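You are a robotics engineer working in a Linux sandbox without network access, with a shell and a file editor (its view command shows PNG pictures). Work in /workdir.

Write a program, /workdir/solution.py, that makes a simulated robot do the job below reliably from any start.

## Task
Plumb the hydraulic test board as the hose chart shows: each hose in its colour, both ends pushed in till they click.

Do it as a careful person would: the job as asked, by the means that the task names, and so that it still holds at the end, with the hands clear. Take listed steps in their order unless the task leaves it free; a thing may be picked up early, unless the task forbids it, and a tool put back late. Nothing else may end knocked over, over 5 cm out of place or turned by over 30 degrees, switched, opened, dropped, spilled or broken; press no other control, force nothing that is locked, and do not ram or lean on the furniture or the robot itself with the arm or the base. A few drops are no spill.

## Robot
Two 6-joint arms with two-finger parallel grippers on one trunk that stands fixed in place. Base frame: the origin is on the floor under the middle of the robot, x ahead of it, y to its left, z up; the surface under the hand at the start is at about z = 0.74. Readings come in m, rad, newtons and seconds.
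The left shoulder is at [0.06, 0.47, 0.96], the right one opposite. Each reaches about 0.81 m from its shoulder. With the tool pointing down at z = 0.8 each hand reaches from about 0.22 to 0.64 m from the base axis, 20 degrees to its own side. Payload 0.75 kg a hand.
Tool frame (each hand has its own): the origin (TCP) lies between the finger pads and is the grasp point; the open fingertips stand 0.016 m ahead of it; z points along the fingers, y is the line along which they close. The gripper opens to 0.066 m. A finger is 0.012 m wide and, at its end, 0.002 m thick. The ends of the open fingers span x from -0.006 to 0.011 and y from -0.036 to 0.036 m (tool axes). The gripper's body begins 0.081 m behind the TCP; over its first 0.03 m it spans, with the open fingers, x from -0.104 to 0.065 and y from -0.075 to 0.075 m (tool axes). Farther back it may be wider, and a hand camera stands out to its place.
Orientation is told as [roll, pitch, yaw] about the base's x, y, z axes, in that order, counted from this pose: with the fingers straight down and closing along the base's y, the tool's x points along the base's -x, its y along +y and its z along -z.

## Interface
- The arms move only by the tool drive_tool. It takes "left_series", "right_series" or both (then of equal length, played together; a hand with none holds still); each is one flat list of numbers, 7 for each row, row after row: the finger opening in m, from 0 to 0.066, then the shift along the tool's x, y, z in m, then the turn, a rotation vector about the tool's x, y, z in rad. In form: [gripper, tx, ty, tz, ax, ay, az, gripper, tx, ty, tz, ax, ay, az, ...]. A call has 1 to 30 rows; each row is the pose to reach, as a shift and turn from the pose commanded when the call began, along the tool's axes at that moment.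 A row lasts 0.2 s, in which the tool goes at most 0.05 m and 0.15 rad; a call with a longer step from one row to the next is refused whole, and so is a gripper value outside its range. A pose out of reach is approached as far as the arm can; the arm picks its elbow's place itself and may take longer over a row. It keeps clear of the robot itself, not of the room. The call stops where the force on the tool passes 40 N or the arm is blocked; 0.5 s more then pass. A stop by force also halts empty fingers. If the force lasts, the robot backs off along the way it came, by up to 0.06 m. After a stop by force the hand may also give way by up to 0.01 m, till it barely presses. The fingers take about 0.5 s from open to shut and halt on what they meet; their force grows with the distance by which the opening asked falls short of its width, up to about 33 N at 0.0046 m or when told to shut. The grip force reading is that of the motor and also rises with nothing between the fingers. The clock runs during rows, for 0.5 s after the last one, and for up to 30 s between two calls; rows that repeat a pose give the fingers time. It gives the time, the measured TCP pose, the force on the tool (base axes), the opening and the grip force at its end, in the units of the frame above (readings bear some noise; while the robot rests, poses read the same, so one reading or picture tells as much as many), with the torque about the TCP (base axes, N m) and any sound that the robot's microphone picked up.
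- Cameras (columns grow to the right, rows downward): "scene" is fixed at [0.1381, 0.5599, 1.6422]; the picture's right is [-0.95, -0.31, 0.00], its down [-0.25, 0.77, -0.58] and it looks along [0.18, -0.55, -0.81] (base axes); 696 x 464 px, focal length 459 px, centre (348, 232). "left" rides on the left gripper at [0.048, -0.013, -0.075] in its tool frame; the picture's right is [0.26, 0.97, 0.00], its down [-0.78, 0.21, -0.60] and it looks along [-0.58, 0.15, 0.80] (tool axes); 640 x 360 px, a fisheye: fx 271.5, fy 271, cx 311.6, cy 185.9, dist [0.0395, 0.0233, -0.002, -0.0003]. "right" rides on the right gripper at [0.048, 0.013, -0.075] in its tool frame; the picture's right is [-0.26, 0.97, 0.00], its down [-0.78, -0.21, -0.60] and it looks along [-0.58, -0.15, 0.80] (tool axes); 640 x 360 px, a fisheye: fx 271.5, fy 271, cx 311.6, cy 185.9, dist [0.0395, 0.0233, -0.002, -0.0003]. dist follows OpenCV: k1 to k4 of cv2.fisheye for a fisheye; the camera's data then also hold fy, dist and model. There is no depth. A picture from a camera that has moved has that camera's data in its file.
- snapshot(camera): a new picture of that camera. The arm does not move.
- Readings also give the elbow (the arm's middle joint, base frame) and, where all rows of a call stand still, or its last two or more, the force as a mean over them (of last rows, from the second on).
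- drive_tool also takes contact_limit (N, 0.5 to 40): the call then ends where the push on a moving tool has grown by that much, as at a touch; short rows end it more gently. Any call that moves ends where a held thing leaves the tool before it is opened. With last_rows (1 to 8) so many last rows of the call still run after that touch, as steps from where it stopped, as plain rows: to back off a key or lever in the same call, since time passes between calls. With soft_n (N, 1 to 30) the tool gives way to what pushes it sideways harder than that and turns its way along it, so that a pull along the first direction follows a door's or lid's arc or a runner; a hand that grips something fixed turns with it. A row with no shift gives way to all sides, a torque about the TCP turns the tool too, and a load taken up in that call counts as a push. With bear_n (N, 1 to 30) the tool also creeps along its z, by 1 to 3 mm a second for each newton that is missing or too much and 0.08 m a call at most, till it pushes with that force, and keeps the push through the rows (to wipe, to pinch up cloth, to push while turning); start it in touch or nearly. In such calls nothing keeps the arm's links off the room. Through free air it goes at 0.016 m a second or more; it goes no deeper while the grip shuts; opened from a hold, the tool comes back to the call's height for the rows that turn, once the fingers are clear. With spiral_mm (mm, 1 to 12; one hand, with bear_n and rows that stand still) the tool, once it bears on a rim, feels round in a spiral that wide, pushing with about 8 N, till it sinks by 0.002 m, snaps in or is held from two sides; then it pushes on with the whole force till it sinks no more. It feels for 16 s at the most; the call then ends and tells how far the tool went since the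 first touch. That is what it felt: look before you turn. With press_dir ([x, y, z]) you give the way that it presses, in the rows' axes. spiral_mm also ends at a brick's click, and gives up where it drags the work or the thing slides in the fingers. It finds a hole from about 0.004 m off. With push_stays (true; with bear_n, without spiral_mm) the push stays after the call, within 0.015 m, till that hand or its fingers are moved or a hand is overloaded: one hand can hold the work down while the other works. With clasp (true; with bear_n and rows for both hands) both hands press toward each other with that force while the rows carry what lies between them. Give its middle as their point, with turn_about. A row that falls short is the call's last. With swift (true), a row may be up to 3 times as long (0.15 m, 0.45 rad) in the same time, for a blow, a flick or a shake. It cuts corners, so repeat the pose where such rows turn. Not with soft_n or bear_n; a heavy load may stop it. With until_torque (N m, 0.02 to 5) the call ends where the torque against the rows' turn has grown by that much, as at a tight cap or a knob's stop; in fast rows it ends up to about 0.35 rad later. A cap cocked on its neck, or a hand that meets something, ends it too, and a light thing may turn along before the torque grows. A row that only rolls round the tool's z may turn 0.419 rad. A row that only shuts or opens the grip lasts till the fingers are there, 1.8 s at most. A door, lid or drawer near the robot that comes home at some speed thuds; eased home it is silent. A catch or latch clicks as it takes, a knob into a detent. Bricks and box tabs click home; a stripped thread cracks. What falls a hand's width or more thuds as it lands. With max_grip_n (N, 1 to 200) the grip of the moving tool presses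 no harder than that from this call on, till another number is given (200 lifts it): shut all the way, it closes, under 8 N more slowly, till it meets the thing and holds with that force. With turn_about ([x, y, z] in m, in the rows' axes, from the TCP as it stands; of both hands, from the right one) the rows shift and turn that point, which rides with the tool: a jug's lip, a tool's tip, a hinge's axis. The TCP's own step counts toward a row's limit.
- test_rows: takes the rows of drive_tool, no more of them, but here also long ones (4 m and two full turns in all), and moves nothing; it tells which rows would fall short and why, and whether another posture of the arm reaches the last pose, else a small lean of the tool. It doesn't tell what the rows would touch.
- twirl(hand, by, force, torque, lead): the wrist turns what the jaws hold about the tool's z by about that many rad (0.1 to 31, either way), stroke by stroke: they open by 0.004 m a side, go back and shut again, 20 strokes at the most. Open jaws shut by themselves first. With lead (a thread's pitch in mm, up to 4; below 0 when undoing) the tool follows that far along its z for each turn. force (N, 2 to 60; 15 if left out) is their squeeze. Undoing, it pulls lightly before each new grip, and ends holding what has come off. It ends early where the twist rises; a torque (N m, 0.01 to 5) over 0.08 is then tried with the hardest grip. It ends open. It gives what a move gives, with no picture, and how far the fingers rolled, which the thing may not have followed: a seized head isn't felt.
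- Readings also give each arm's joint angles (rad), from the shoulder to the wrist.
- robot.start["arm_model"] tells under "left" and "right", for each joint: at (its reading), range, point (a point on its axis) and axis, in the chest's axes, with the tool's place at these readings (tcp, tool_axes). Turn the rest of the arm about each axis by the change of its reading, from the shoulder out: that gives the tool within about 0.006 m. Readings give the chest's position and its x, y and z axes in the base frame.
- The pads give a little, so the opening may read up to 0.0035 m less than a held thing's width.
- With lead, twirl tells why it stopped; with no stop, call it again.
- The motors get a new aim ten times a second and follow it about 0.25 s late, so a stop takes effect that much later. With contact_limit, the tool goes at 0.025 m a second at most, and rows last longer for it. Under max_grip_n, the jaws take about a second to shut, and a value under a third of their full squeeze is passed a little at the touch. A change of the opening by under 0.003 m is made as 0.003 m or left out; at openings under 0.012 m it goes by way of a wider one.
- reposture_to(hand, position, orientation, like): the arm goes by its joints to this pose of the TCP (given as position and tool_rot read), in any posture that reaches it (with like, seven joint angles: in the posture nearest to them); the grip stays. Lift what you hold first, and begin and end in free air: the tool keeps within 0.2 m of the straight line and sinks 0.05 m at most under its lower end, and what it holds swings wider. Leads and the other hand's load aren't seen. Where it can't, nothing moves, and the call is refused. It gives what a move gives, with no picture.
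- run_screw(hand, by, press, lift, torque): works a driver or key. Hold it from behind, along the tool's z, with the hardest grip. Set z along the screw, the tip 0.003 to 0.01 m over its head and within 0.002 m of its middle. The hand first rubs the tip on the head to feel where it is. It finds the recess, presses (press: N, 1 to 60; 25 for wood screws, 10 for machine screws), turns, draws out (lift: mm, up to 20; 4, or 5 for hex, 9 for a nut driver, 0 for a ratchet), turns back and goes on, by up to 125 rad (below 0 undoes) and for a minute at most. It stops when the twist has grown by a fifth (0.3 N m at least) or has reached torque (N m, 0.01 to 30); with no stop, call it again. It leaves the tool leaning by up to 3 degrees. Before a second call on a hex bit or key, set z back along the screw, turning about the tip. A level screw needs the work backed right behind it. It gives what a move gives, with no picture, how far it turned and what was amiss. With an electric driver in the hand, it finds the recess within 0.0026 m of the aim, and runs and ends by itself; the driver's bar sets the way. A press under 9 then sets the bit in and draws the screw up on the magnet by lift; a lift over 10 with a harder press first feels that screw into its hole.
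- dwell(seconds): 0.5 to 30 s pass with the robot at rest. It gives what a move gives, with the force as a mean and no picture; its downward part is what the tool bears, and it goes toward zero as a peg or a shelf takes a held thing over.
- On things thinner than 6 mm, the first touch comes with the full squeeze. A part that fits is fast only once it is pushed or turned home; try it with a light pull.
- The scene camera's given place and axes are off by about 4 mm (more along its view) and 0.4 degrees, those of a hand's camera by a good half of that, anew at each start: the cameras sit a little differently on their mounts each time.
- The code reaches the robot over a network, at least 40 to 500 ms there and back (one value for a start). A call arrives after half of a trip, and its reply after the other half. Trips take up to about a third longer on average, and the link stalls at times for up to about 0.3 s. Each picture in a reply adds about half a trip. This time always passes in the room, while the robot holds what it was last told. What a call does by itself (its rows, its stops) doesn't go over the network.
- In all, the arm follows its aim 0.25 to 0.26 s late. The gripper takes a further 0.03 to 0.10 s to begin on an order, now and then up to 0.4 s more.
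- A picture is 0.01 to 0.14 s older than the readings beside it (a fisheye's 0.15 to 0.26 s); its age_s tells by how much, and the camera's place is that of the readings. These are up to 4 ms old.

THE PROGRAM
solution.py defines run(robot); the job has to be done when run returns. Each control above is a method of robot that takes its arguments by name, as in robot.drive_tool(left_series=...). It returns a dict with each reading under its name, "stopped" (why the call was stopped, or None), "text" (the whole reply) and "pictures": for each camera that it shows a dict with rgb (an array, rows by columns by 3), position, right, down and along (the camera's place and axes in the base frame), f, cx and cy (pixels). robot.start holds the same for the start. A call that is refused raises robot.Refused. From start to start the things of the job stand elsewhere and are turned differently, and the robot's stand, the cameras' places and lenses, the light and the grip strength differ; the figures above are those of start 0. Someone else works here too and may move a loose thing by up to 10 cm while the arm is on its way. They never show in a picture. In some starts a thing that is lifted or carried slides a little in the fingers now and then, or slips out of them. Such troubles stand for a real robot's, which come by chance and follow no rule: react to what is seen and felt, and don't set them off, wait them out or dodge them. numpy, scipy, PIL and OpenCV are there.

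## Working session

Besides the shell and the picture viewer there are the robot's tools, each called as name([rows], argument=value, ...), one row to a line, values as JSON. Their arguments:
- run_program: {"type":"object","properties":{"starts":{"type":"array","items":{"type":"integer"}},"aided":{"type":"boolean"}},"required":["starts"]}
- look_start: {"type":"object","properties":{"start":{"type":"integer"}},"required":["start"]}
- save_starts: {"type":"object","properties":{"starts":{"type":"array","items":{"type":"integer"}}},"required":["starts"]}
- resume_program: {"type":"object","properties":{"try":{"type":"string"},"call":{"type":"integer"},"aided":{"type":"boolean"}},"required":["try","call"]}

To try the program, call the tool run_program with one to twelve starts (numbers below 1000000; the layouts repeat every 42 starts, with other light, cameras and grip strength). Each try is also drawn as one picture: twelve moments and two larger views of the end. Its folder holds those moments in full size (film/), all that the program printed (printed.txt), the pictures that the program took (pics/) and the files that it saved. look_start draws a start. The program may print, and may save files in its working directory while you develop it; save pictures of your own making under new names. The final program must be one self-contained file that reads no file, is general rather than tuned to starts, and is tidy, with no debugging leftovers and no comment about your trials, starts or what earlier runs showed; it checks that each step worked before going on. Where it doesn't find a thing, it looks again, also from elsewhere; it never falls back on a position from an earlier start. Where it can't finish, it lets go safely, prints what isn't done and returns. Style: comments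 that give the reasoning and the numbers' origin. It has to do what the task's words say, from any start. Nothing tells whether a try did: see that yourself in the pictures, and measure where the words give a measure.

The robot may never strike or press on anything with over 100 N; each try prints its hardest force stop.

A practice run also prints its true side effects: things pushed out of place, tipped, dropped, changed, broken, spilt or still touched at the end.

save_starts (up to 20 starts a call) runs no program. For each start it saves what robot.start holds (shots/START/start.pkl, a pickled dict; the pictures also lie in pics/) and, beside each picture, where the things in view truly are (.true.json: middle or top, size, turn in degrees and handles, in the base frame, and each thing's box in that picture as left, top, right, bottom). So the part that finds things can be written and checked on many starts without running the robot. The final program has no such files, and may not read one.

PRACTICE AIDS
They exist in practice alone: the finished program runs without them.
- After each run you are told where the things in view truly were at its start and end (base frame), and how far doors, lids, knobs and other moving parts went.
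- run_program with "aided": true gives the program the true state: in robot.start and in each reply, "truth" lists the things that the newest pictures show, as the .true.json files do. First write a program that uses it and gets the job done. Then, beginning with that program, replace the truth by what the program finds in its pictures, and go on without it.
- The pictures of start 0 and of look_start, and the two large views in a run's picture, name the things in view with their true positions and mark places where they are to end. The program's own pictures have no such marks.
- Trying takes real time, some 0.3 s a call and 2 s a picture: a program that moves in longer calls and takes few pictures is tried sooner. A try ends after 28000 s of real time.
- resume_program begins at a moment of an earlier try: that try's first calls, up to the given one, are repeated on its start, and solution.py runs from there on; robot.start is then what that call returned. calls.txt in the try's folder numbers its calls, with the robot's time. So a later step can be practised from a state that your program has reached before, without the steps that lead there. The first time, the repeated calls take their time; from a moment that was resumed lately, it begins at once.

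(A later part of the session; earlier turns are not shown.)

```bash
cd /workdir; bash dev/brief.sh 036_start9; echo; bash dev/brief.sh 036_start14; python3 dev/m6.py 036 10 | tail -30
```

```text
 <18 left [-0.8  0.2  0.2  1.6 -1.2 -1.3 -1.  -0.6  2.3 -0.2  0.3 -0.  -0.3  0.1  1.5] [ 0.2995  0.0137 -0.0055] [0> <35 right [-0.8 -0.6  0.7  0.9  1.4 -1.   1.  -1.1 -3.2 -0.1 -0.1  0.   0.5  0.4 -2.3] [ 0.2978  0.0124 -0.0089] [> <36 [0.16 0.14 0.2  0.25 0.18 0.37 0.27 0.32 0.09 0.11 0.11 0.22 0.18 0.17]>
42 90s passes [('white', 'left'), ('blue', 'right'), ('yellow', 'right')]:
42 90s give white left: pick[dip1 s0.84 th89.5 b22.9 n2.5 w12.2] laid
60 124s receive white right: pick[dip7 s0.62 th89.7 b22.7 n2.7 w12.2] laid
80 171s give blue right: pick[dip1 s0.76 th89.5 b24.7 n3.5 w12.1] laid
98 205s receive blue left: pick[dip2 s0.67 th90.9 b22.4 n1.7 w12.2] laid
117 246s give yellow right: pick[dip1 s0.81 th89.6 b24.9 n3.5 w12.2] laid
135 280s receive yellow left: pick[dip2 s0.65 th90.6 b23.6 n0.6 w12.1] laid
162 333s passes []:
162 333s plug green 3 : pick[dip-1 s0.79 th52.6 b24.4 n-0.0 w12.2] az-85 t(0.9,3.3,0.7) t(2.2,-0.1,-3.2) SNAP push(-9.8)
186 374s plug green stick base @3: ? LOOSE pick[dip-0 s0.67 th69.6 b40.9 n0.9 w2.4] <202 NO PLACE>
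205 414s plug green stick base @3: ? LOOSE pick[dip-0 s0.72 th69.6 b56.8 n1.0 w2.4] <219 NO PLACE>
222 444s plug green stick base @3: ? LOOSE pick[dip1 s0.74 th70.8 b55.0 n1.5 w2.0] <234 NO PLACE>
237 471s plug green stick base @3: ? LOOSE MOVED ? LOOSE MOVED ? ? ? ? ? ? ? ? ? ? ? ? ? ? STOP@298 <298 unplug [-0.0002 -0.0005 -0.0054] 0.0121>
300 612s plug green stick base @3: ? LOOSE pick[dip-2 s0.81 th70.4 b53.1 n2.2 w2.4] <314 NO PLACE>
316 641s plug green stick base @3: ? LOOSE pick[dip1 s0.75 th89.8 b23.1 n-5.6 w10.5] laid
334 674s plug green stick base @3: pick[dip18 s0.76 th52.9 b23.4 n0.9 w12.1] az-100 t(1.2,7.4,0.2) t(0.4,-0.3,-3.8) SNAP push(-9.6)
355 716s plug yellow 2 : pick[dip-1 s0.80 th51.7 b20.4 n0.5 w12.1] az-85 t(2.5,6.4,0.5) t(1.1,-0.7,-1.8) SNAP push(-9.3)
383 767s plug yellow boom rod @2: ? pick[dip28 s0.60 th52.4 b23.9 n4.0 w10.7] az-75 slide5.0 t(1.3,6.1,-0.4) t(2.2,1.7,-0.6) t(0.6,-0.0,-0.5) t(2.9,0.8,-1.1) t(-0.6,0.8,-1.0) t(-3.1,-0.5,-1.2) t(0.7,-2.0,-1.4) t(-0.5,1.4,-1.5) t(2.9,1.6,-1.5) t(3.4,0.3,-1.4) t(-4.1,-1.2,-2.1) push(-6.0) rock(-19.4) rock(-19.5) slide-11.5 laid
425 861s plug yellow boom rod @2: pick[dip1 s0.79 th62.7 b23.2 n1.2 w11.4] az-25 t(1.2,-6.0,-0.1) t(1.6,0.8,-2.8) SNAP push(-10.0)
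444 899s plug yellow 1 : <444 TROUBLE 4.1640 1> pick[dip5 s0.79 th51.5 b22.3 n-1.2 w12.1] az-85 t(2.8,5.7,0.8) t(1.8,-0.4,-1.8) SNAP push(-9.7)
470 947s plug yellow boom base @1: ? pick[dip27 s0.74 th52.8 b27.2 n-0.3 w10.7] az-95 slide2.5 t(2.0,6.9,-0.2) t(0.6,0.8,0.2) t(3.8,-0.5,-3.5) SNAP push(-9.8)
499 1006s plug blue T : pick[dip5 s0.78 th52.1 b22.0 n-0.3 w12.1] az-85 t(2.1,6.6,0.7) t(0.9,-0.1,-0.7) SNAP push(-9.5)
527 1058s plug blue tank @T: ? pick[dip4 s0.78 th52.7 b24.7 n-1.2 w12.1] az-80 t(2.7,5.0,-0.2) t(0.4,0.0,-3.9) SNAP push(-9.7)
552 1108s plug red P : pick[dip1 s0.74 th52.5 b26.0 n-0.9 w12.2] az-90 t(2.1,4.0,0.2) t(2.4,-0.7,-0.7) t(-1.3,1.4,0.3) t(-0.0,1.5,0.2) t(1.0,-1.6,-0.1) t(-1.1,1.2,-0.4) t(0.0,0.1,-0.3) t(-2.9,0.6,-0.6) t(4.4,-0.4,-2.6) push(-5.9) rock(-8.0) rock(-8.0) slide-4.5 laid
594 1201s plug red P : pick[dip24 s0.72 th51.9 b25.2 n4.4 w12.1] az-85 t(1.4,7.0,0.4) t(0.8,-0.2,-3.0) SNAP push(-9.3)
618 1244s plug red pump @P: ? pick[dip0 s0.81 th56.8 b23.5 n-0.7 w12.2] az-85 t(0.1,8.3,0.5) t(1.2,0.1,-2.8) SNAP push(-10.2)
646 1301s plug green 4 : pick[dip-1 s0.78 th70.4 b23.9 n2.0 w12.2] az115 t(1.4,-4.6,-0.1) t(1.0,-0.1,-3.7) SNAP push(-9.9)
672 1350s plug green stick rod @4: ? pick[dip18 s0.75 th53.0 b23.6 n2.5 w12.1] az85 t(1.7,-6.3,-0.1) t(1.0,0.4,-4.1) SNAP push(-9.6)
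697 1404s plug white 5 : pick[dip3 s0.83 th51.6 b24.2 n0.5 w12.1] az85 t(2.4,-5.5,0.1) t(1.9,0.5,-1.8) SNAP push(-9.9)
723 1451s plug white bucket base @5: ? pick[dip10 s0.82 th57.0 b23.8 n4.0 w12.1] az65 t(1.7,-6.0,0.4) t(0.3,0.2,-2.6) SNAP push(-9.7)
748 1498s plug white 6 : pick[dip1 s0.77 th52.1 b23.7 n-0.4 w12.2] az90 t(1.2,-6.0,0.1) t(1.1,0.4,-3.5) SNAP push(-9.6)
774 1546s plug white bucket rod @6: ? pick[dip11 s0.74 th62.3 b23.7 n2.9 w11.7] az85 t(-0.7,-6.1,0.1) t(-0.5,0.0,-3.1) SNAP push(-9.8)
804 1611s inspect left:
809 1621s inspect right: <814 END> <814 real 3412 cpu 91>

 <18 left [ 0.3 -0.3  0.6 -0.8  1.6  3.1  0.8  0.5  0.6 -0.1 -0.2  0.   0.2 -0.   0.7] [0.3428 0.0641 0.0001] [0.93> <31 right [ 1.1  0.5 -0.  -2.2 -0.8  0.1 -3.3 -2.   3.3  0.1 -0.1  0.  -0.5  0.7  1.3] [0.3468 0.0659 0.0091] [0.9> <32 [0.14 0.23 0.17 0.11 0.11 0.14 0.24 0.13 0.19 0.27 0.3  0.22 0.28 0.17]>
38 84s passes [('white', 'left'), ('blue', 'right'), ('yellow', 'right')]:
38 84s give white left: pick[dip3 s0.84 th89.7 b23.1 n2.4 w12.0] laid
56 116s receive white right: pick[dip-1 s0.60 th90.0 b21.5 n3.8 w12.0] laid
76 162s give blue right: pick[dip3 s0.76 th88.8 b23.4 n4.3 w12.0] laid
94 195s receive blue left: pick[dip8 s0.69 th88.7 b21.6 n2.8 w12.0] laid
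113 236s give yellow right: pick[dip-0 s0.80 th89.4 b24.2 n4.1 w12.0] laid
131 275s receive yellow left: pick[dip8 s0.73 th87.2 b21.0 n2.2 w12.0] laid
156 325s passes []:
156 325s plug green 3 : pick[dip-0 s0.79 th53.1 b25.7 n-1.2 w12.0] az-20 t(1.1,-5.9,0.7) t(1.2,-0.9,-1.1) SNAP push(-9.6)
178 361s plug green stick base @3: ? pick[dip27 s0.65 th54.1 b23.9 n1.2 w10.4] az-95 t(1.4,7.1,0.7) t(1.1,-0.6,-3.1) SNAP push(-9.3)
202 410s plug yellow 2 : pick[dip-1 s0.78 th52.8 b24.3 n-0.1 w12.0] az-5 t(1.5,-7.4,1.0) t(1.0,-0.6,-1.9) SNAP push(-9.7)
226 452s plug yellow boom rod @2: ? ? ? cl? ? ? ? ? ? ? ? cl? ? cl? ? ? ? POP <271 unplug [0.0014 0.0014 0.0303] 0.0108> laid
276 575s plug yellow 2 : pick[dip1 s0.77 th52.2 b23.3 n0.8 w12.0] az-5 t(1.5,-5.8,1.5) t(1.1,-0.7,-2.3) SNAP push(-9.7)
296 610s plug yellow boom rod @2: ? pick[dip12 s0.74 th52.5 b21.9 n3.2 w12.0] az-75 t(1.4,6.0,0.4) t(0.6,-0.6,-3.4) SNAP push(-9.5)
319 650s inspect left:
325 664s plug yellow 1 : pick[dip0 s0.80 th52.7 b24.4 n-0.1 w12.0] az-15 t(1.9,-7.5,0.7) t(1.1,-0.7,-2.4) SNAP push(-9.4)
347 704s plug yellow boom base @1: ? pick[dip14 s0.74 th52.8 b22.4 n3.4 w12.0] az-105 t(1.5,5.4,0.6) t(1.5,-0.4,-2.7) SNAP push(-9.8)
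370 750s plug blue T : pick[dip6 s0.81 th51.9 b23.3 n-0.6 w12.0] az-10 t(0.8,-8.1,0.5) t(1.9,-0.5,-2.0) SNAP push(-9.6)
394 794s plug blue tank @T: ? pick[dip0 s0.80 th58.1 b23.0 n-0.6 w12.0] az-80 t(2.1,7.8,0.6) t(2.5,-0.3,-2.9) SNAP push(-9.6)
419 840s plug red P : pick[dip0 s0.81 th52.2 b24.6 n-1.0 w12.0] az-10 t(0.6,-8.2,0.8) t(0.2,-1.2,-1.6) SNAP push(-9.3)
443 885s plug red pump @P: ? pick[dip1 s0.80 th56.8 b23.1 n1.0 w12.0] az-85 t(0.7,8.3,0.3) t(3.1,-0.6,-2.0) SNAP push(-9.5)
469 937s plug green 4 : pick[dip-1 s0.78 th52.7 b22.7 n0.1 w12.0] az15 t(1.7,6.6,1.1) t(-0.4,-0.0,-2.6) SNAP push(-9.8)
491 978s plug green stick rod @4: ? pick[dip10 s0.78 th52.4 b23.0 n2.2 w12.0] az85 t(1.3,-5.2,0.2) t(0.6,0.3,-3.5) SNAP push(-9.5)
515 1030s plug white 5 : pick[dip1 s0.82 th51.9 b21.2 n-0.5 w12.4] az15 t(1.2,7.4,0.5) t(0.3,0.5,-3.0) SNAP push(-9.7)
539 1072s plug white bucket base @5: ? pick[dip2 s0.80 th57.4 b23.1 n2.4 w12.0] az65 slide2.0 t(2.0,-5.9,-0.3) t(0.4,0.7,-2.7) SNAP push(-9.2)
565 1125s plug white 6 : pick[dip6 s0.82 th52.1 b23.3 n1.3 w12.0] az15 t(1.4,5.6,0.5) t(0.0,-0.2,-3.9) SNAP push(-9.8)
589 1166s plug white bucket rod @6: ? pick[dip1 s0.80 th70.7 b24.2 n2.6 w12.0] az85 t(0.9,-4.4,-0.2) t(0.4,0.0,-4.6) SNAP push(-10.2)
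616 1224s inspect left:
621 1235s inspect right: <626 END> <626 real 2589 cpu 79>
036_start9   T           az -85 n2 tap   0.9  -0.1 sink  -1.4 veer   0.2  -0.1 depth -10.2 True  dip   5 th 52.1 b 22.0 n -0.3 w 0.0121
036_start9   boom rod    az -75 n11 tap  -4.1  -1.2 sink  -1.7 veer   5.6  -0.6 depth  -5.6 False dip  28 th 52.4 b 23.9 n  4.0 w 0.0107
036_start14  3           az -20 n2 tap   1.2  -0.9 sink  -1.8 veer   0.4  -0.3 depth -10.3 True  dip  -0 th 53.1 b 25.7 n -1.2 w 0.0120
036_start9   5           az  85 n2 tap   1.9   0.5 sink  -1.9 veer  -0.7  -0.1 depth -10.0 True  dip   3 th 51.6 b 24.2 n  0.5 w 0.0121
036_start14  pump        az -85 n2 tap   3.1  -0.6 sink  -2.3 veer  -0.2   0.4 depth  -9.8 True  dip   1 th 56.8 b 23.1 n  1.0 w 0.0120
036_start9   2           az -85 n2 tap   1.1  -0.7 sink  -2.3 veer   0.4   0.3 depth  -9.8 True  dip  -1 th 51.7 b 20.4 n  0.5 w 0.0121
036_start14  P           az -10 n2 tap   0.2  -1.2 sink  -2.4 veer   0.0  -0.4 depth -10.1 True  dip   0 th 52.2 b 24.6 n -1.0 w 0.0120
036_start14  bucket base az  65 n2 tap   0.4   0.7 sink  -2.4 veer   0.0  -0.3 depth  -8.9 True  dip   2 th 57.4 b 23.1 n  2.4 w 0.0120
036_start14  T           az -10 n2 tap   1.9  -0.5 sink  -2.5 veer  -0.1  -0.6 depth -10.1 True  dip   6 th 51.9 b 23.3 n -0.6 w 0.0120
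036_start9   1           az -85 n2 tap   1.8  -0.4 sink  -2.6 veer   0.4  -0.1 depth -10.5 True  dip   5 th 51.5 b 22.3 n -1.2 w 0.0121
036_start9   P           az -90 n9 tap   4.4  -0.4 sink  -2.9 veer   1.7   0.3 depth  -6.2 False dip   1 th 52.5 b 26.0 n -0.9 w 0.0122
35 fails 2
front 10 tap [ 0.8  -0.35] [0.7 0.6] veer [ 0.3  -0.26] [0.38 0.27] final [ 1.1  -0.61] [0.63 0.76] corr sink 0.55
side 23 tap [ 1.2 -0.1] [0.96 0.38] veer [0.25 0.09] [0.36 0.23] final [ 1.45 -0.01] [0.91 0.28] corr sink 0.13
```

View /workdir/runs/036_start9/film.png

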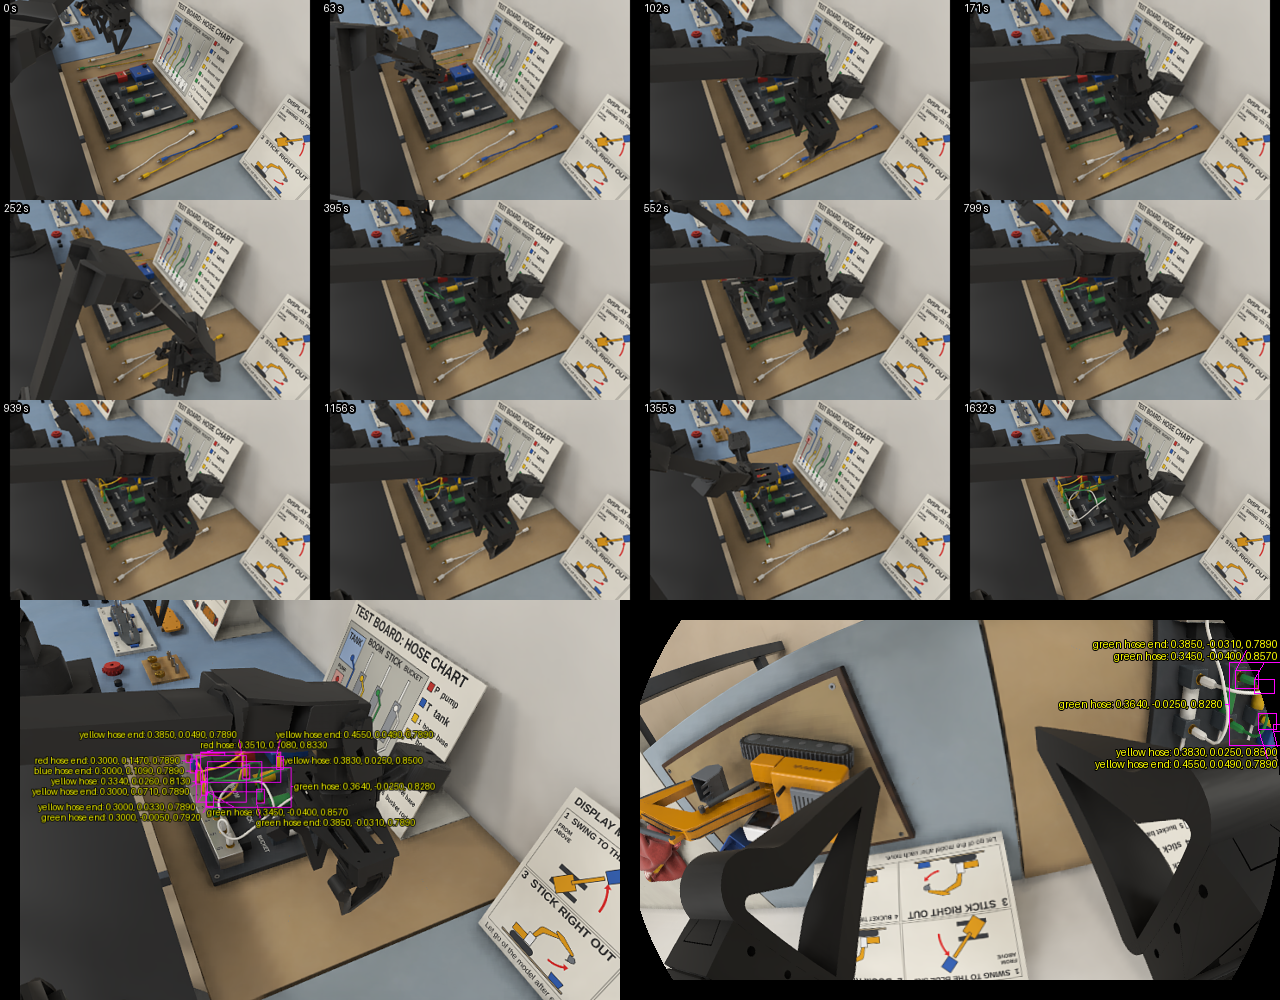

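```bash
cd /workdir; awk '$1>=162 && $1<=356' runs/036_start9/log.txt | cut -c1-330
```

```text
162 333s == passes []
162 333s   ck
162 333s == plug green 3 anchor None
164 336s  near ends green ['mid [0.2726 0.3109 0.7459] az 175 dip -0 s 0.72']
168 342s   close look mid [0.2726 0.311  0.7446] az 175 dip 0 s 0.77 [true [-0.6  1.   1.4] dip 0]
170 345s   above mid [0.2726 0.3109 0.7446] az 175 dip -0 s 0.79 now 0.79 firm [52. 24.  0.  0.  0.] 0.0240 [-0.45  0.64  1.93 -0.24  1.2  -0.21]
173 349s   picked mid [0.2726 0.3109 0.7446] az 175 dip -1 s 0.79 [true [-0.6  1.1  1.4] dip 0] miss [-0.3  1.5  0.3] theta 52.6 back 24.4 n -0.0 y 1.3 w 0.0122
174 350s   landing [0.329 0.16  0.746]
175 353s   dangle mid [0.2059 0.2031 0.9668] az 175 dip 20 s 1.00 [-0.9   0.01  1.86 -0.22  1.49 -0.77]
175 353s   port 3 az -85 [-0.94  0.59  1.98  1.04 -0.5  -0.63]
180 362s   hold: slide 0.0 score 0.50 w 0.0122 [true [ 2.3  2.8 -1.1] dip 89]
180 362s   rings 2 [-0.1 -0.2  0.5]
181 365s   tap    tip 0.9 3.3 0.7 [-4.3  5.8 18.4]
182 368s   tap    tip 2.2 -0.1 -3.2 [-3.4  1.5 10.4]
183 370s HEARD snap
183 370s   push   tip 2.4 -0.1 -9.8 [-5.1  5.3 24.9]
186 374s   ck
186 374s == plug green stick base anchor 3
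191 385s  loose end? ['mid [0.3357 0.1306 0.7559] az 112 dip 12 s 0.67[true [1.3 3.4 2.1] dip 0]']
196 400s   close look mid [0.3362 0.1319 0.7566] az 110 dip 1 s 0.69 [true [0.8 2.1 1.4] dip 0]
198 405s   above mid [0.3361 0.1318 0.7567] az 110 dip -0 s 0.68 now 0.63 LOOSE [70. 42.  0.  0.  4.] 0.0240 [-0.94  0.88  1.23  0.09  1.36  0.24]
201 409s   picked mid [0.3361 0.1318 0.7567] az 110 dip -0 s 0.67 [true [0.9 2.2 1.3] dip 0] miss [-0.3 -0.7 -3. ] theta 69.6 back 40.9 n 0.9 y -0.6 w 0.0024
202 410s NO PLACE
205 414s   ck
205 414s == plug green stick base anchor 3
207 416s  loose end? ['mid [0.3321 0.1411 0.7558] az 112 dip 3 s 0.67[true [1.9 1.9 2.2] dip 0]', 'mid [0.342  0.1237 0.77  ] az -121 dip 85 s 0.30[true [ -8.   19.3 -12. ] dip 0]']
211 427s   close look mid [0.3326 0.1412 0.7571] az 114 dip -0 s 0.69 [true [1.4 1.8 0.9] dip 0]
213 432s   above mid [0.3326 0.1412 0.7571] az 114 dip -0 s 0.71 now 0.71 LOOSE [70. 55.  0.  0.  4.] 0.0240 [-0.93  0.9   1.18  0.08  1.4   0.19]
218 439s   picked mid [0.3327 0.1412 0.7569] az 114 dip -0 s 0.72 [true [1.3 1.8 1.1] dip 0] miss [-0.  -2.1 -2.8] theta 69.6 back 56.8 n 1.0 y -0.4 w 0.0024
219 440s NO PLACE
222 444s   ck
222 444s == plug green stick base anchor 3
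224 447s  loose end? ['mid [0.3297 0.1402 0.7591] az 116 dip 3 s 0.67[true [ 1.3  1.8 -1.1] dip 0]', 'mid [0.3446 0.1356 0.7997] az -25 dip 81 s 0.30[true [-13.6   6.4 -41.7] dip 0]']
228 457s   close look mid [0.3296 0.1401 0.7568] az 117 dip 1 s 0.73 [true [1.4 1.9 1.2] dip 0]
230 462s   above mid [0.3296 0.1401 0.7568] az 117 dip 1 s 0.75 now 0.75 LOOSE [70. 55.  0.  0.  4.] 0.0240 [-0.93  0.88  1.22  0.06  1.36  0.16]
233 466s   picked mid [0.3297 0.1401 0.7568] az 117 dip 1 s 0.74 [true [1.3 1.9 1.2] dip 0] miss [-0.9 -0.7 -1.6] theta 70.8 back 55.0 n 1.5 y -1.3 w 0.0020
234 468s NO PLACE
237 471s   ck
237 471s == plug green stick base anchor 3
239 474s  loose end? ['mid [0.332  0.1453 0.7593] az 114 dip 3 s 0.69[true [ 1.   2.7 -1.3] dip 0]']
243 484s   close look mid [0.332  0.1461 0.7566] az 114 dip -0 s 0.70 [true [1.  1.9 1.4] dip 0]
246 495s   above mid [0.332  0.1461 0.7567] az 114 dip -1 s 0.60 now 0.38 LOOSE [70. 55.  0.  1.  2.] 0.0240 [-0.93  0.89  1.2   0.08  1.4  -2.95]
248 502s  loose end? ['mid [0.3317 0.1454 0.7554] az 113 dip 3 s 0.66[true [1.3 2.6 2.6] dip 0]']
253 514s   close look mid [0.3321 0.1462 0.7567] az 114 dip -0 s 0.70 [true [0.9 1.8 1.3] dip 0]
256 526s   above mid [0.3321 0.1462 0.7569] az 114 dip -1 s 0.59 now 0.37 LOOSE [70. 55.  0.  1.  4.] 0.0240 [-0.93  0.89  1.21  0.08  1.39 -2.95]
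258 533s  loose end? ['mid [0.332  0.1454 0.7563] az 113 dip 3 s 0.67[true [1.  2.6 1.7] dip 0]']
260 535s  loose end? ['mid [0.3317 0.1459 0.7551] az 113 dip -0 s 0.71[true [1.3 2.1 2.9] dip 0]', 'mid [ 0.4332 -0.0253  0.7866] az -11 dip -1 s 0.35[true [-133.2   20.3    2.4] dip 90]', 'mid [0.3351 0.1219 0.7698] az 96 dip 84 s 0.30[true [ -2.1  26.1 -11.8] dip 0]']
262 538s  loose end? ['mid [ 0.4179 -0.0488  0.7556] az -175 dip -4 s 0.37[true [-117.9   43.8   33.4] dip 90]']
264 542s  loose end? ['mid [0.3298 0.1473 0.7551] az 111 dip -9 s 0.58[true [3.2 0.7 2.9] dip 0]', 'mid [ 0.4355 -0.0279  0.7892] az -37 dip -16 s 0.40[true [-135.5   22.9   -0.2] dip 90]']
266 546s  loose end? ['mid [ 0.2582 -0.1816  0.7515] az -131 dip 33 s 0.61[true [ 4.8 -2.4 -5.5] dip 0]', 'mid [ 0.3716 -0.013   0.7664] az 46 dip 51 s 0.48[true [-71.6   8.   22.6] dip 90]', 'mid [ 0.3629 -0.0195  0.7892] az -20 dip -8 s 0.39[true [-62.9  14.5  -0.2] dip 90]']
270 556s   close look mid [ 0.2593 -0.1851  0.7468] az -167 dip -5 s 0.75 [true [ 3.7  1.1 -0.8] dip 0]
272 560s  loose end? ['mid [ 0.2585 -0.1856  0.7468] az -171 dip -11 s 0.60[true [ 4.5  1.6 -0.8] dip 0]', 'mid [0.3303 0.1475 0.7552] az 113 dip -10 s 0.58[true [2.7 0.5 2.8] dip 0]', 'mid [ 0.439  -0.0345  0.7924] az -9 dip 21 s 0.40[true [-139.    29.5   -3.4] dip 90]', 'mid [ 0.3986 -0.0369  0.7941] az 170 dip 16 s 0.32[true
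276 565s   close look mid [ 0.2592 -0.1854  0.7462] az -166 dip -3 s 0.74 [true [ 3.8  1.4 -0.2] dip 0]
278 569s  loose end? ['mid [ 0.2589 -0.1857  0.7456] az -166 dip -3 s 0.72[true [4.1 1.7 0.4] dip 0]', 'mid [ 0.3848 -0.0375  0.7995] az 159 dip 61 s 0.41[true [-84.8  32.5 -10.5] dip 90]', 'mid [ 0.4266 -0.0354  0.7898] az -4 dip -7 s 0.37[true [-126.6   30.4   -0.8] dip 90]', 'mid [ 0.2731 -0.173   0.7622] az -86 dip 68 s 0.30
280 573s  loose end? ['mid [0.332  0.1453 0.7566] az 114 dip 4 s 0.66[true [1.  2.7 1.4] dip 0]']
282 575s  loose end? ['mid [0.3317 0.1456 0.7561] az 113 dip 1 s 0.70[true [1.3 2.4 1.9] dip 0]', 'mid [ 0.4207 -0.0312  0.7873] az -115 dip -1 s 0.35[true [-120.7   26.2    1.7] dip 90]', 'mid [0.3391 0.1299 0.7998] az 16 dip 72 s 0.30[true [ -6.1  18.1 -41.8] dip 0]']
284 578s  loose end? ['mid [ 0.4207 -0.0501  0.7538] az -171 dip 2 s 0.37[true [-120.7   45.1   35.2] dip 90]']
286 582s  loose end? ['mid [0.3293 0.1474 0.7541] az 111 dip -8 s 0.59[true [3.7 0.6 3.9] dip 0]', 'mid [ 0.4387 -0.0285  0.787 ] az -18 dip 14 s 0.44[true [-138.7   23.5    2. ] dip 90]', 'mid [0.3383 0.126  0.7703] az 151 dip 68 s 0.30[true [ -5.3  22.  -12.3] dip 0]']
288 586s  loose end? ['mid [ 0.2597 -0.1846  0.7476] az -163 dip 2 s 0.62[true [ 3.3  0.6 -1.6] dip 0]', 'mid [ 0.3651 -0.019   0.7863] az -26 dip -14 s 0.39[true [-65.1  14.    2.7] dip 90]', 'mid [ 0.3762 -0.0271  0.8012] az 127 dip 63 s 0.31[true [-76.2  22.1 -12.2] dip 90]']
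290 592s  loose end? ['mid [ 0.2585 -0.1855  0.7466] az -169 dip -8 s 0.60[true [ 4.5  1.5 -0.6] dip 0]', 'mid [0.3333 0.1414 0.7614] az 114 dip -12 s 0.53[true [-0.3  6.6 -3.4] dip 0]', 'mid [ 0.3975 -0.0328  0.7888] az -175 dip 12 s 0.42[true [-97.5  27.8   0.2] dip 90]', 'mid [ 0.4396 -0.0383  0.7881] az 13 dip 17 s 0.40[true
292 596s  loose end? ['mid [ 0.2592 -0.1862  0.7451] az -166 dip -2 s 0.71[true [3.8 2.2 0.9] dip 0]', 'mid [ 0.3843 -0.0379  0.7996] az 155 dip 63 s 0.41[true [-84.3  32.9 -10.6] dip 90]', 'mid [ 0.4266 -0.0357  0.7895] az -5 dip -6 s 0.34[true [-126.6   30.7   -0.5] dip 90]', 'mid [ 0.2727 -0.1733  0.7633] az -88 dip 65 s 0.30
298 609s STOPPED left joints allow a turn about the tool's z of: [3.665, -2.269] | stops so far: 1, the hardest at 40 N | stopped in row 7 (left hand): the force on the tool passed its limit at 40 N (the readings are 
298 609s   unplug [-0.0002 -0.0005 -0.0054] 0.0121
300 612s == plug green stick base anchor 3
304 618s  loose end? ['mid [0.3301 0.1452 0.7602] az 116 dip 6 s 0.75[true [ 0.9  1.8 -1.2] dip 0]', 'mid [0.3415 0.136  0.799 ] az -18 dip 77 s 0.30[true [-10.5  11.  -40. ] dip 0]']
308 628s   close look mid [0.3298 0.1452 0.7594] az 115 dip -0 s 0.74 [true [ 1.2  1.8 -0.4] dip 0]
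310 634s   above mid [0.3299 0.1452 0.7594] az 114 dip -1 s 0.79 now 0.82 LOOSE [70. 55.  0.  0.  4.] 0.0240 [-0.93  0.88  1.21  0.07  1.39  0.18]
313 638s   picked mid [0.33   0.1452 0.7593] az 115 dip -2 s 0.81 [true [ 1.   1.8 -0.3] dip 0] miss [ 0.3 -1.9 -1.3] theta 70.4 back 53.1 n 2.2 y -0.8 w 0.0024
314 639s NO PLACE
316 641s   ck
316 641s == plug green stick base anchor 3
318 644s  loose end? ['mid [0.3277 0.1665 0.7593] az 110 dip 3 s 0.69[true [ 1.3  2.5 -1.3] dip 0]']
322 654s   close look mid [0.3278 0.1667 0.7566] az 110 dip 2 s 0.80 [true [1.2 2.3 1.4] dip 0]
324 660s   above mid [0.3277 0.1666 0.7572] az 111 dip 0 s 0.77 now 0.70 LOOSE [90. 24. 30.  0.  0.] 0.0240 [-0.63  0.71  1.64 -0.49  1.14  0.89]
329 666s   picked mid [0.3278 0.1666 0.7571] az 111 dip 1 s 0.75 [true [1.2 2.4 0.9] dip 0] miss [-4.2 -1.5 -4.1] theta 89.8 back 23.1 n -5.6 y -1.3 w 0.0105
334 674s   laid mid [0.3359 0.1998 0.7461] az 79 dip -0 s 1.00 [-0.79  0.5   1.94  0.01  0.7   0.96]
334 674s   ck
334 674s == plug green stick base anchor 3
338 684s   close look mid [0.3353 0.2039 0.7489] az 94 dip 20 s 0.73 [true [0.7 2.1 1.1] dip 19]
340 691s   above mid [0.3352 0.2038 0.7489] az 94 dip 19 s 0.75 now 0.79 firm [52. 24.  0.  0.  2.] 0.0240 [-0.88  0.65  1.71  0.21  1.06  0.49]
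343 694s   picked mid [0.3352 0.2039 0.749 ] az 95 dip 18 s 0.76 [true [0.8 2.1 1. ] dip 19] miss [ 0.  -0.2 -0.3] theta 52.9 back 23.4 n 0.9 y -0.5 w 0.0121
344 696s   port stick base az -100 [-0.76  0.83  1.46  1.81 -0.75 -1.16]
349 705s   hold: slide -0.5 score 0.44 w 0.0116 [true [3.1 2.7 0.1] dip 89]
349 705s   rings 3 [-0.3  0.   0. ]
350 708s   tap    tip 1.2 7.4 0.2 [-4.7  3.4 15. ]
351 711s   tap    tip 0.4 -0.3 -3.8 [-1.7  2.  12.1]
352 712s HEARD snap
352 712s   push   tip 1.0 -0.0 -9.6 [-2.9  4.8 27.4]
355 716s   ck
355 716s == plug yellow 2 anchor None
```

```bash
cd /workdir; awk '$1>=202 && $1<=280' runs/036_start14/log.txt | cut -c1-400; cat dev/pics.py dev/t4.py
```

```text
202 410s   ck
202 410s == plug yellow 2 anchor None
206 418s  near ends yellow ['mid [0.2892 0.3009 0.7464] az 179 dip -0 s 0.73', 'mid [0.374  0.3859 0.7468] az 169 dip 1 s 0.72', 'mid [0.4564 0.3093 0.746 ] az 4 dip -0 s 0.32', 'mid [0.5234 0.3873 0.7456] az 164 dip -1 s 0.32', 'mid [0.4102 0.3843 0.7447] az 179 dip -1 s 0.31']
210 425s   close look mid [0.289  0.3006 0.7449] az 179 dip -1 s 0.75 [true [ 6.  -1.6  1.1] dip 0]
212 428s   above mid [0.2892 0.3006 0.745 ] az 178 dip -1 s 0.77 now 0.77 firm [52. 24.  0.  0.  0.] 0.0240 [-0.44  0.67  1.86 -0.27  1.25 -0.24]
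215 432s   picked mid [0.2892 0.3006 0.745 ] az 178 dip -1 s 0.78 [true [ 5.8 -1.6  1. ] dip 0] miss [-0.4  0.6 -0. ] theta 52.8 back 24.3 n -0.1 y 0.3 w 0.0120
216 433s   landing [0.327 0.254 0.746]
217 436s   dangle mid [0.1948 0.2879 0.9711] az 179 dip 20 s 1.00 [-0.73 -0.23  2.12 -0.19  1.49 -0.66]
217 436s   port 2 az -5 [-1.26  0.61  1.94  1.46  0.83 -2.37]
220 442s   hold: slide 0.5 score 0.46 w 0.0120 [true [ 1.6 -0.6 -0.3] dip 90]
220 442s   rings 4 [-0.  -0.3  0.2]
221 445s   tap    tip 1.5 -7.4 1.0 [-1.9  5.3 18.4]
222 448s   tap    tip 1.0 -0.6 -1.9 [ 0.2 -1.2 11.6]
223 449s HEARD snap
223 449s   push   tip 1.3 -1.3 -9.7 [-1.6  3.9 26.3]
226 452s   ck
226 452s == plug yellow boom rod anchor 2
228 458s  loose end? ['mid [0.4458 0.1195 0.7959] az -147 dip 35 s 0.51[true [-95.8 -36.5  -6.9] dip 89]', 'mid [0.4575 0.122  0.7976] az -93 dip 47 s 0.39[true [-107.5  -39.    -8.6] dip 89]', 'mid [0.2745 0.1942 0.7511] az -33 dip -29 s 0.32[true [-49.5  26.8 -23.1] dip 36]']
230 460s  loose end? ['mid [0.4452 0.1171 0.7983] az -143 dip 43 s 0.52[true [-95.2 -34.1  -9.3] dip 89]', 'mid [0.3644 0.1392 0.7835] az 109 dip -21 s 0.41[true [-14.4 -56.2   5.5] dip 89]']
232 463s  loose end? ['mid [0.4371 0.1087 0.7959] az -156 dip 43 s 0.53[true [-87.1 -25.7  -6.9] dip 89]', 'mid [0.418  0.051  0.7531] az -123 dip 1 s 0.51[true [-68.   32.   35.9] dip 89]', 'mid [0.2232 0.2152 0.7559] az 153 dip 52 s 0.45[true [  1.8   5.8 -27.9] dip 36]', 'mid [0.4257 0.0637 0.7594] az -67 dip 9 s 0.42[true [-75.7  19.3  29.6] dip 89]']
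236 475s   close look mid [0.4563 0.0957 0.7983] az -106 dip 67 s 0.39 [true [-106.3  -12.7   -9.3] dip 89]
238 479s  loose end? ['mid [0.4545 0.109  0.7932] az -170 dip 28 s 0.52[true [-104.5  -26.    -4.2] dip 89]', 'mid [0.4778 0.1126 0.7906] az 104 dip -26 s 0.42[true [-127.8  -29.6   -1.6] dip 89]']
240 484s  loose end? ['mid [0.2212 0.2006 0.7543] az 163 dip 35 s 0.43[true [  3.8  20.4 -26.3] dip 36]', 'mid [0.2954 0.2036 0.7621] az 31 dip 26 s 0.39[true [-70.4  17.4 -34.1] dip 36]']
242 490s  loose end? ['mid [0.4783 0.1011 0.7981] az 2 dip 32 s 0.47[true [-128.3  -18.1   -9.1] dip 89]', 'mid [0.2694 0.2055 0.7519] az 152 dip -28 s 0.45[true [-44.4  15.5 -23.9] dip 36]', 'mid [0.4585 0.0981 0.7989] az 79 dip 55 s 0.36[true [-108.5  -15.1   -9.9] dip 89]']
244 494s  loose end? ['mid [0.3675 0.1742 0.7548] az -88 dip -9 s 0.51[true [-17.5 -91.2  34.2] dip 89]', 'mid [0.4663 0.1174 0.7547] az 177 dip 10 s 0.50[true [-116.3  -34.4   34.3] dip 89]', 'mid [0.4692 0.0883 0.7891] az -10 dip -8 s 0.50[true [-119.2   -5.3   -0.1] dip 89]']
246 500s  loose end? ['mid [0.4464 0.1184 0.7946] az -144 dip 37 s 0.52[true [-96.4 -35.4  -5.6] dip 89]']
248 503s  loose end? ['mid [0.4454 0.1163 0.7979] az -143 dip 44 s 0.52[true [-95.4 -33.3  -8.9] dip 89]', 'mid [0.3652 0.1355 0.776 ] az 108 dip -24 s 0.43[true [-15.2 -52.5  13. ] dip 89]']
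250 505s  loose end? ['mid [0.4544 0.1077 0.7911] az 23 dip -31 s 0.53[true [-104.4  -24.7   -2.1] dip 89]', 'mid [0.4169 0.0516 0.7535] az -123 dip 3 s 0.50[true [-66.9  31.4  35.5] dip 89]', 'mid [0.2232 0.215  0.7559] az 153 dip 52 s 0.46[true [  1.8   6.  -27.9] dip 36]', 'mid [0.4284 0.062  0.7561] az -68 dip 9 s 0.40[true [-78.4  21.   32.9] dip 89]']
255 520s   close look mid [0.4521 0.0927 0.794 ] az -84 dip 73 s 0.38 [true [-102.1   -9.7   -5. ] dip 89]
257 524s  loose end? ['mid [0.4545 0.1096 0.7953] az -169 dip 30 s 0.53[true [-104.5  -26.6   -6.3] dip 89]', 'mid [0.474  0.1141 0.7815] az 128 dip 27 s 0.33[true [-124.   -31.1    7.5] dip 89]']
261 533s   close look mid [0.4559 0.106  0.7888] az -173 dip 22 s 0.35 [true [-105.9  -23.     0.2] dip 89]
263 539s  loose end? ['mid [0.2213 0.2014 0.754 ] az 159 dip 41 s 0.43[true [  3.7  19.6 -26. ] dip 36]', 'mid [0.2863 0.2086 0.7579] az 23 dip 17 s 0.38[true [-61.3  12.4 -29.9] dip 36]']
265 545s  loose end? ['mid [0.4589 0.1015 0.7937] az -178 dip 16 s 0.47[true [-108.9  -18.5   -4.7] dip 89]', 'mid [0.4785 0.0954 0.7884] az 5 dip 18 s 0.45[true [-128.5  -12.4    0.6] dip 89]', 'mid [0.2793 0.2022 0.7467] az -19 dip 14 s 0.45[true [-54.3  18.8 -18.7] dip 36]', 'mid [0.2908 0.0995 0.7491] az 45 dip -20 s 0.42[true [ 59.2 -16.5  39.9] dip 89]']
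267 550s  loose end? ['mid [0.3674 0.1723 0.7558] az -89 dip -9 s 0.51[true [-17.4 -89.3  33.2] dip 89]', 'mid [0.4518 0.0892 0.789 ] az 162 dip 24 s 0.50[true [-101.8   -6.2   -0. ] dip 89]', 'mid [0.4695 0.0818 0.7936] az 69 dip 16 s 0.43[true [-119.5    1.2   -4.6] dip 89]']
271 562s HEARD pop
271 562s   unplug [0.0014 0.0014 0.0303] 0.0108
272 568s   dangle mid [0.5433 0.3503 0.9698] az 180 dip 65 s 1.00 [-0.31  0.19  1.64  0.19  0.87 -0.4 ]
276 575s   laid mid [0.3142 0.3456 0.7461] az -179 dip -0 s 1.00 [-0.3   0.67  1.84 -0.2   1.27 -0.19]
276 575s == plug yellow 2 anchor None
280 581s   close look mid [0.3052 0.3719 0.7457] az 127 dip 2 s 0.73 [true [ 5.8 -0.9  0.3] dip 0]
# pics.py run out cols scale call call ... : pictures of these calls (numbers as in log.txt)
import sys; sys.path.insert(0,'/workdir/dev')
from lib import *
L=load(sys.argv[1]); d=glob.glob(f'/workdir/runs/{sys.argv[1]}*')[0]
base=int(open(d+'/log.txt').readline().split()[0]) if L[0][2].get('t',0)>0.5 else 0
if os.path.exists(d+'/base.txt'): base=int(open(d+'/base.txt').read())
ims=[]
for a in sys.argv[5:]:
    ks=range(int(a.split('-')[0]),int(a.split('-')[-1])+1)
    for k in ks:
        n,kw,rep=L[k-base]
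        if isinstance(rep,dict):
            for s,p in rep['pictures'].items():
                if p['rgb'] is not None: ims.append(cv2.putText(p['rgb'].copy(),'%d %s'%(k,s),(2,16),0,0.6,(255,255,0),2))
mont(ims,sys.argv[2],int(sys.argv[3]),float(sys.argv[4]))
import pickle,sys,numpy as np
np.set_printoptions(precision=4,suppress=True,linewidth=200)
L=pickle.load(open(sys.argv[1]+'/log.pkl','rb'))
for k in range(int(sys.argv[2]),int(sys.argv[3])):
    n,kw,rep=L[k]
    if n=='drive_tool':
        s=[x for x in kw if x.endswith('series')][0]; side=s.split('_')[0]; r=np.reshape(kw[s],(-1,7))
        print(k,side,len(r),r[-1].round(4),rep[side+'_position'],rep[side+'_ft_force'],rep[side+'_gripper_width'],rep[side+'_grip_force'],rep['stopped'],[l for l in rep['text'].split('\n') if 'heard' in l])
    else: print(k,n,rep if isinstance(rep,str) else '')
```

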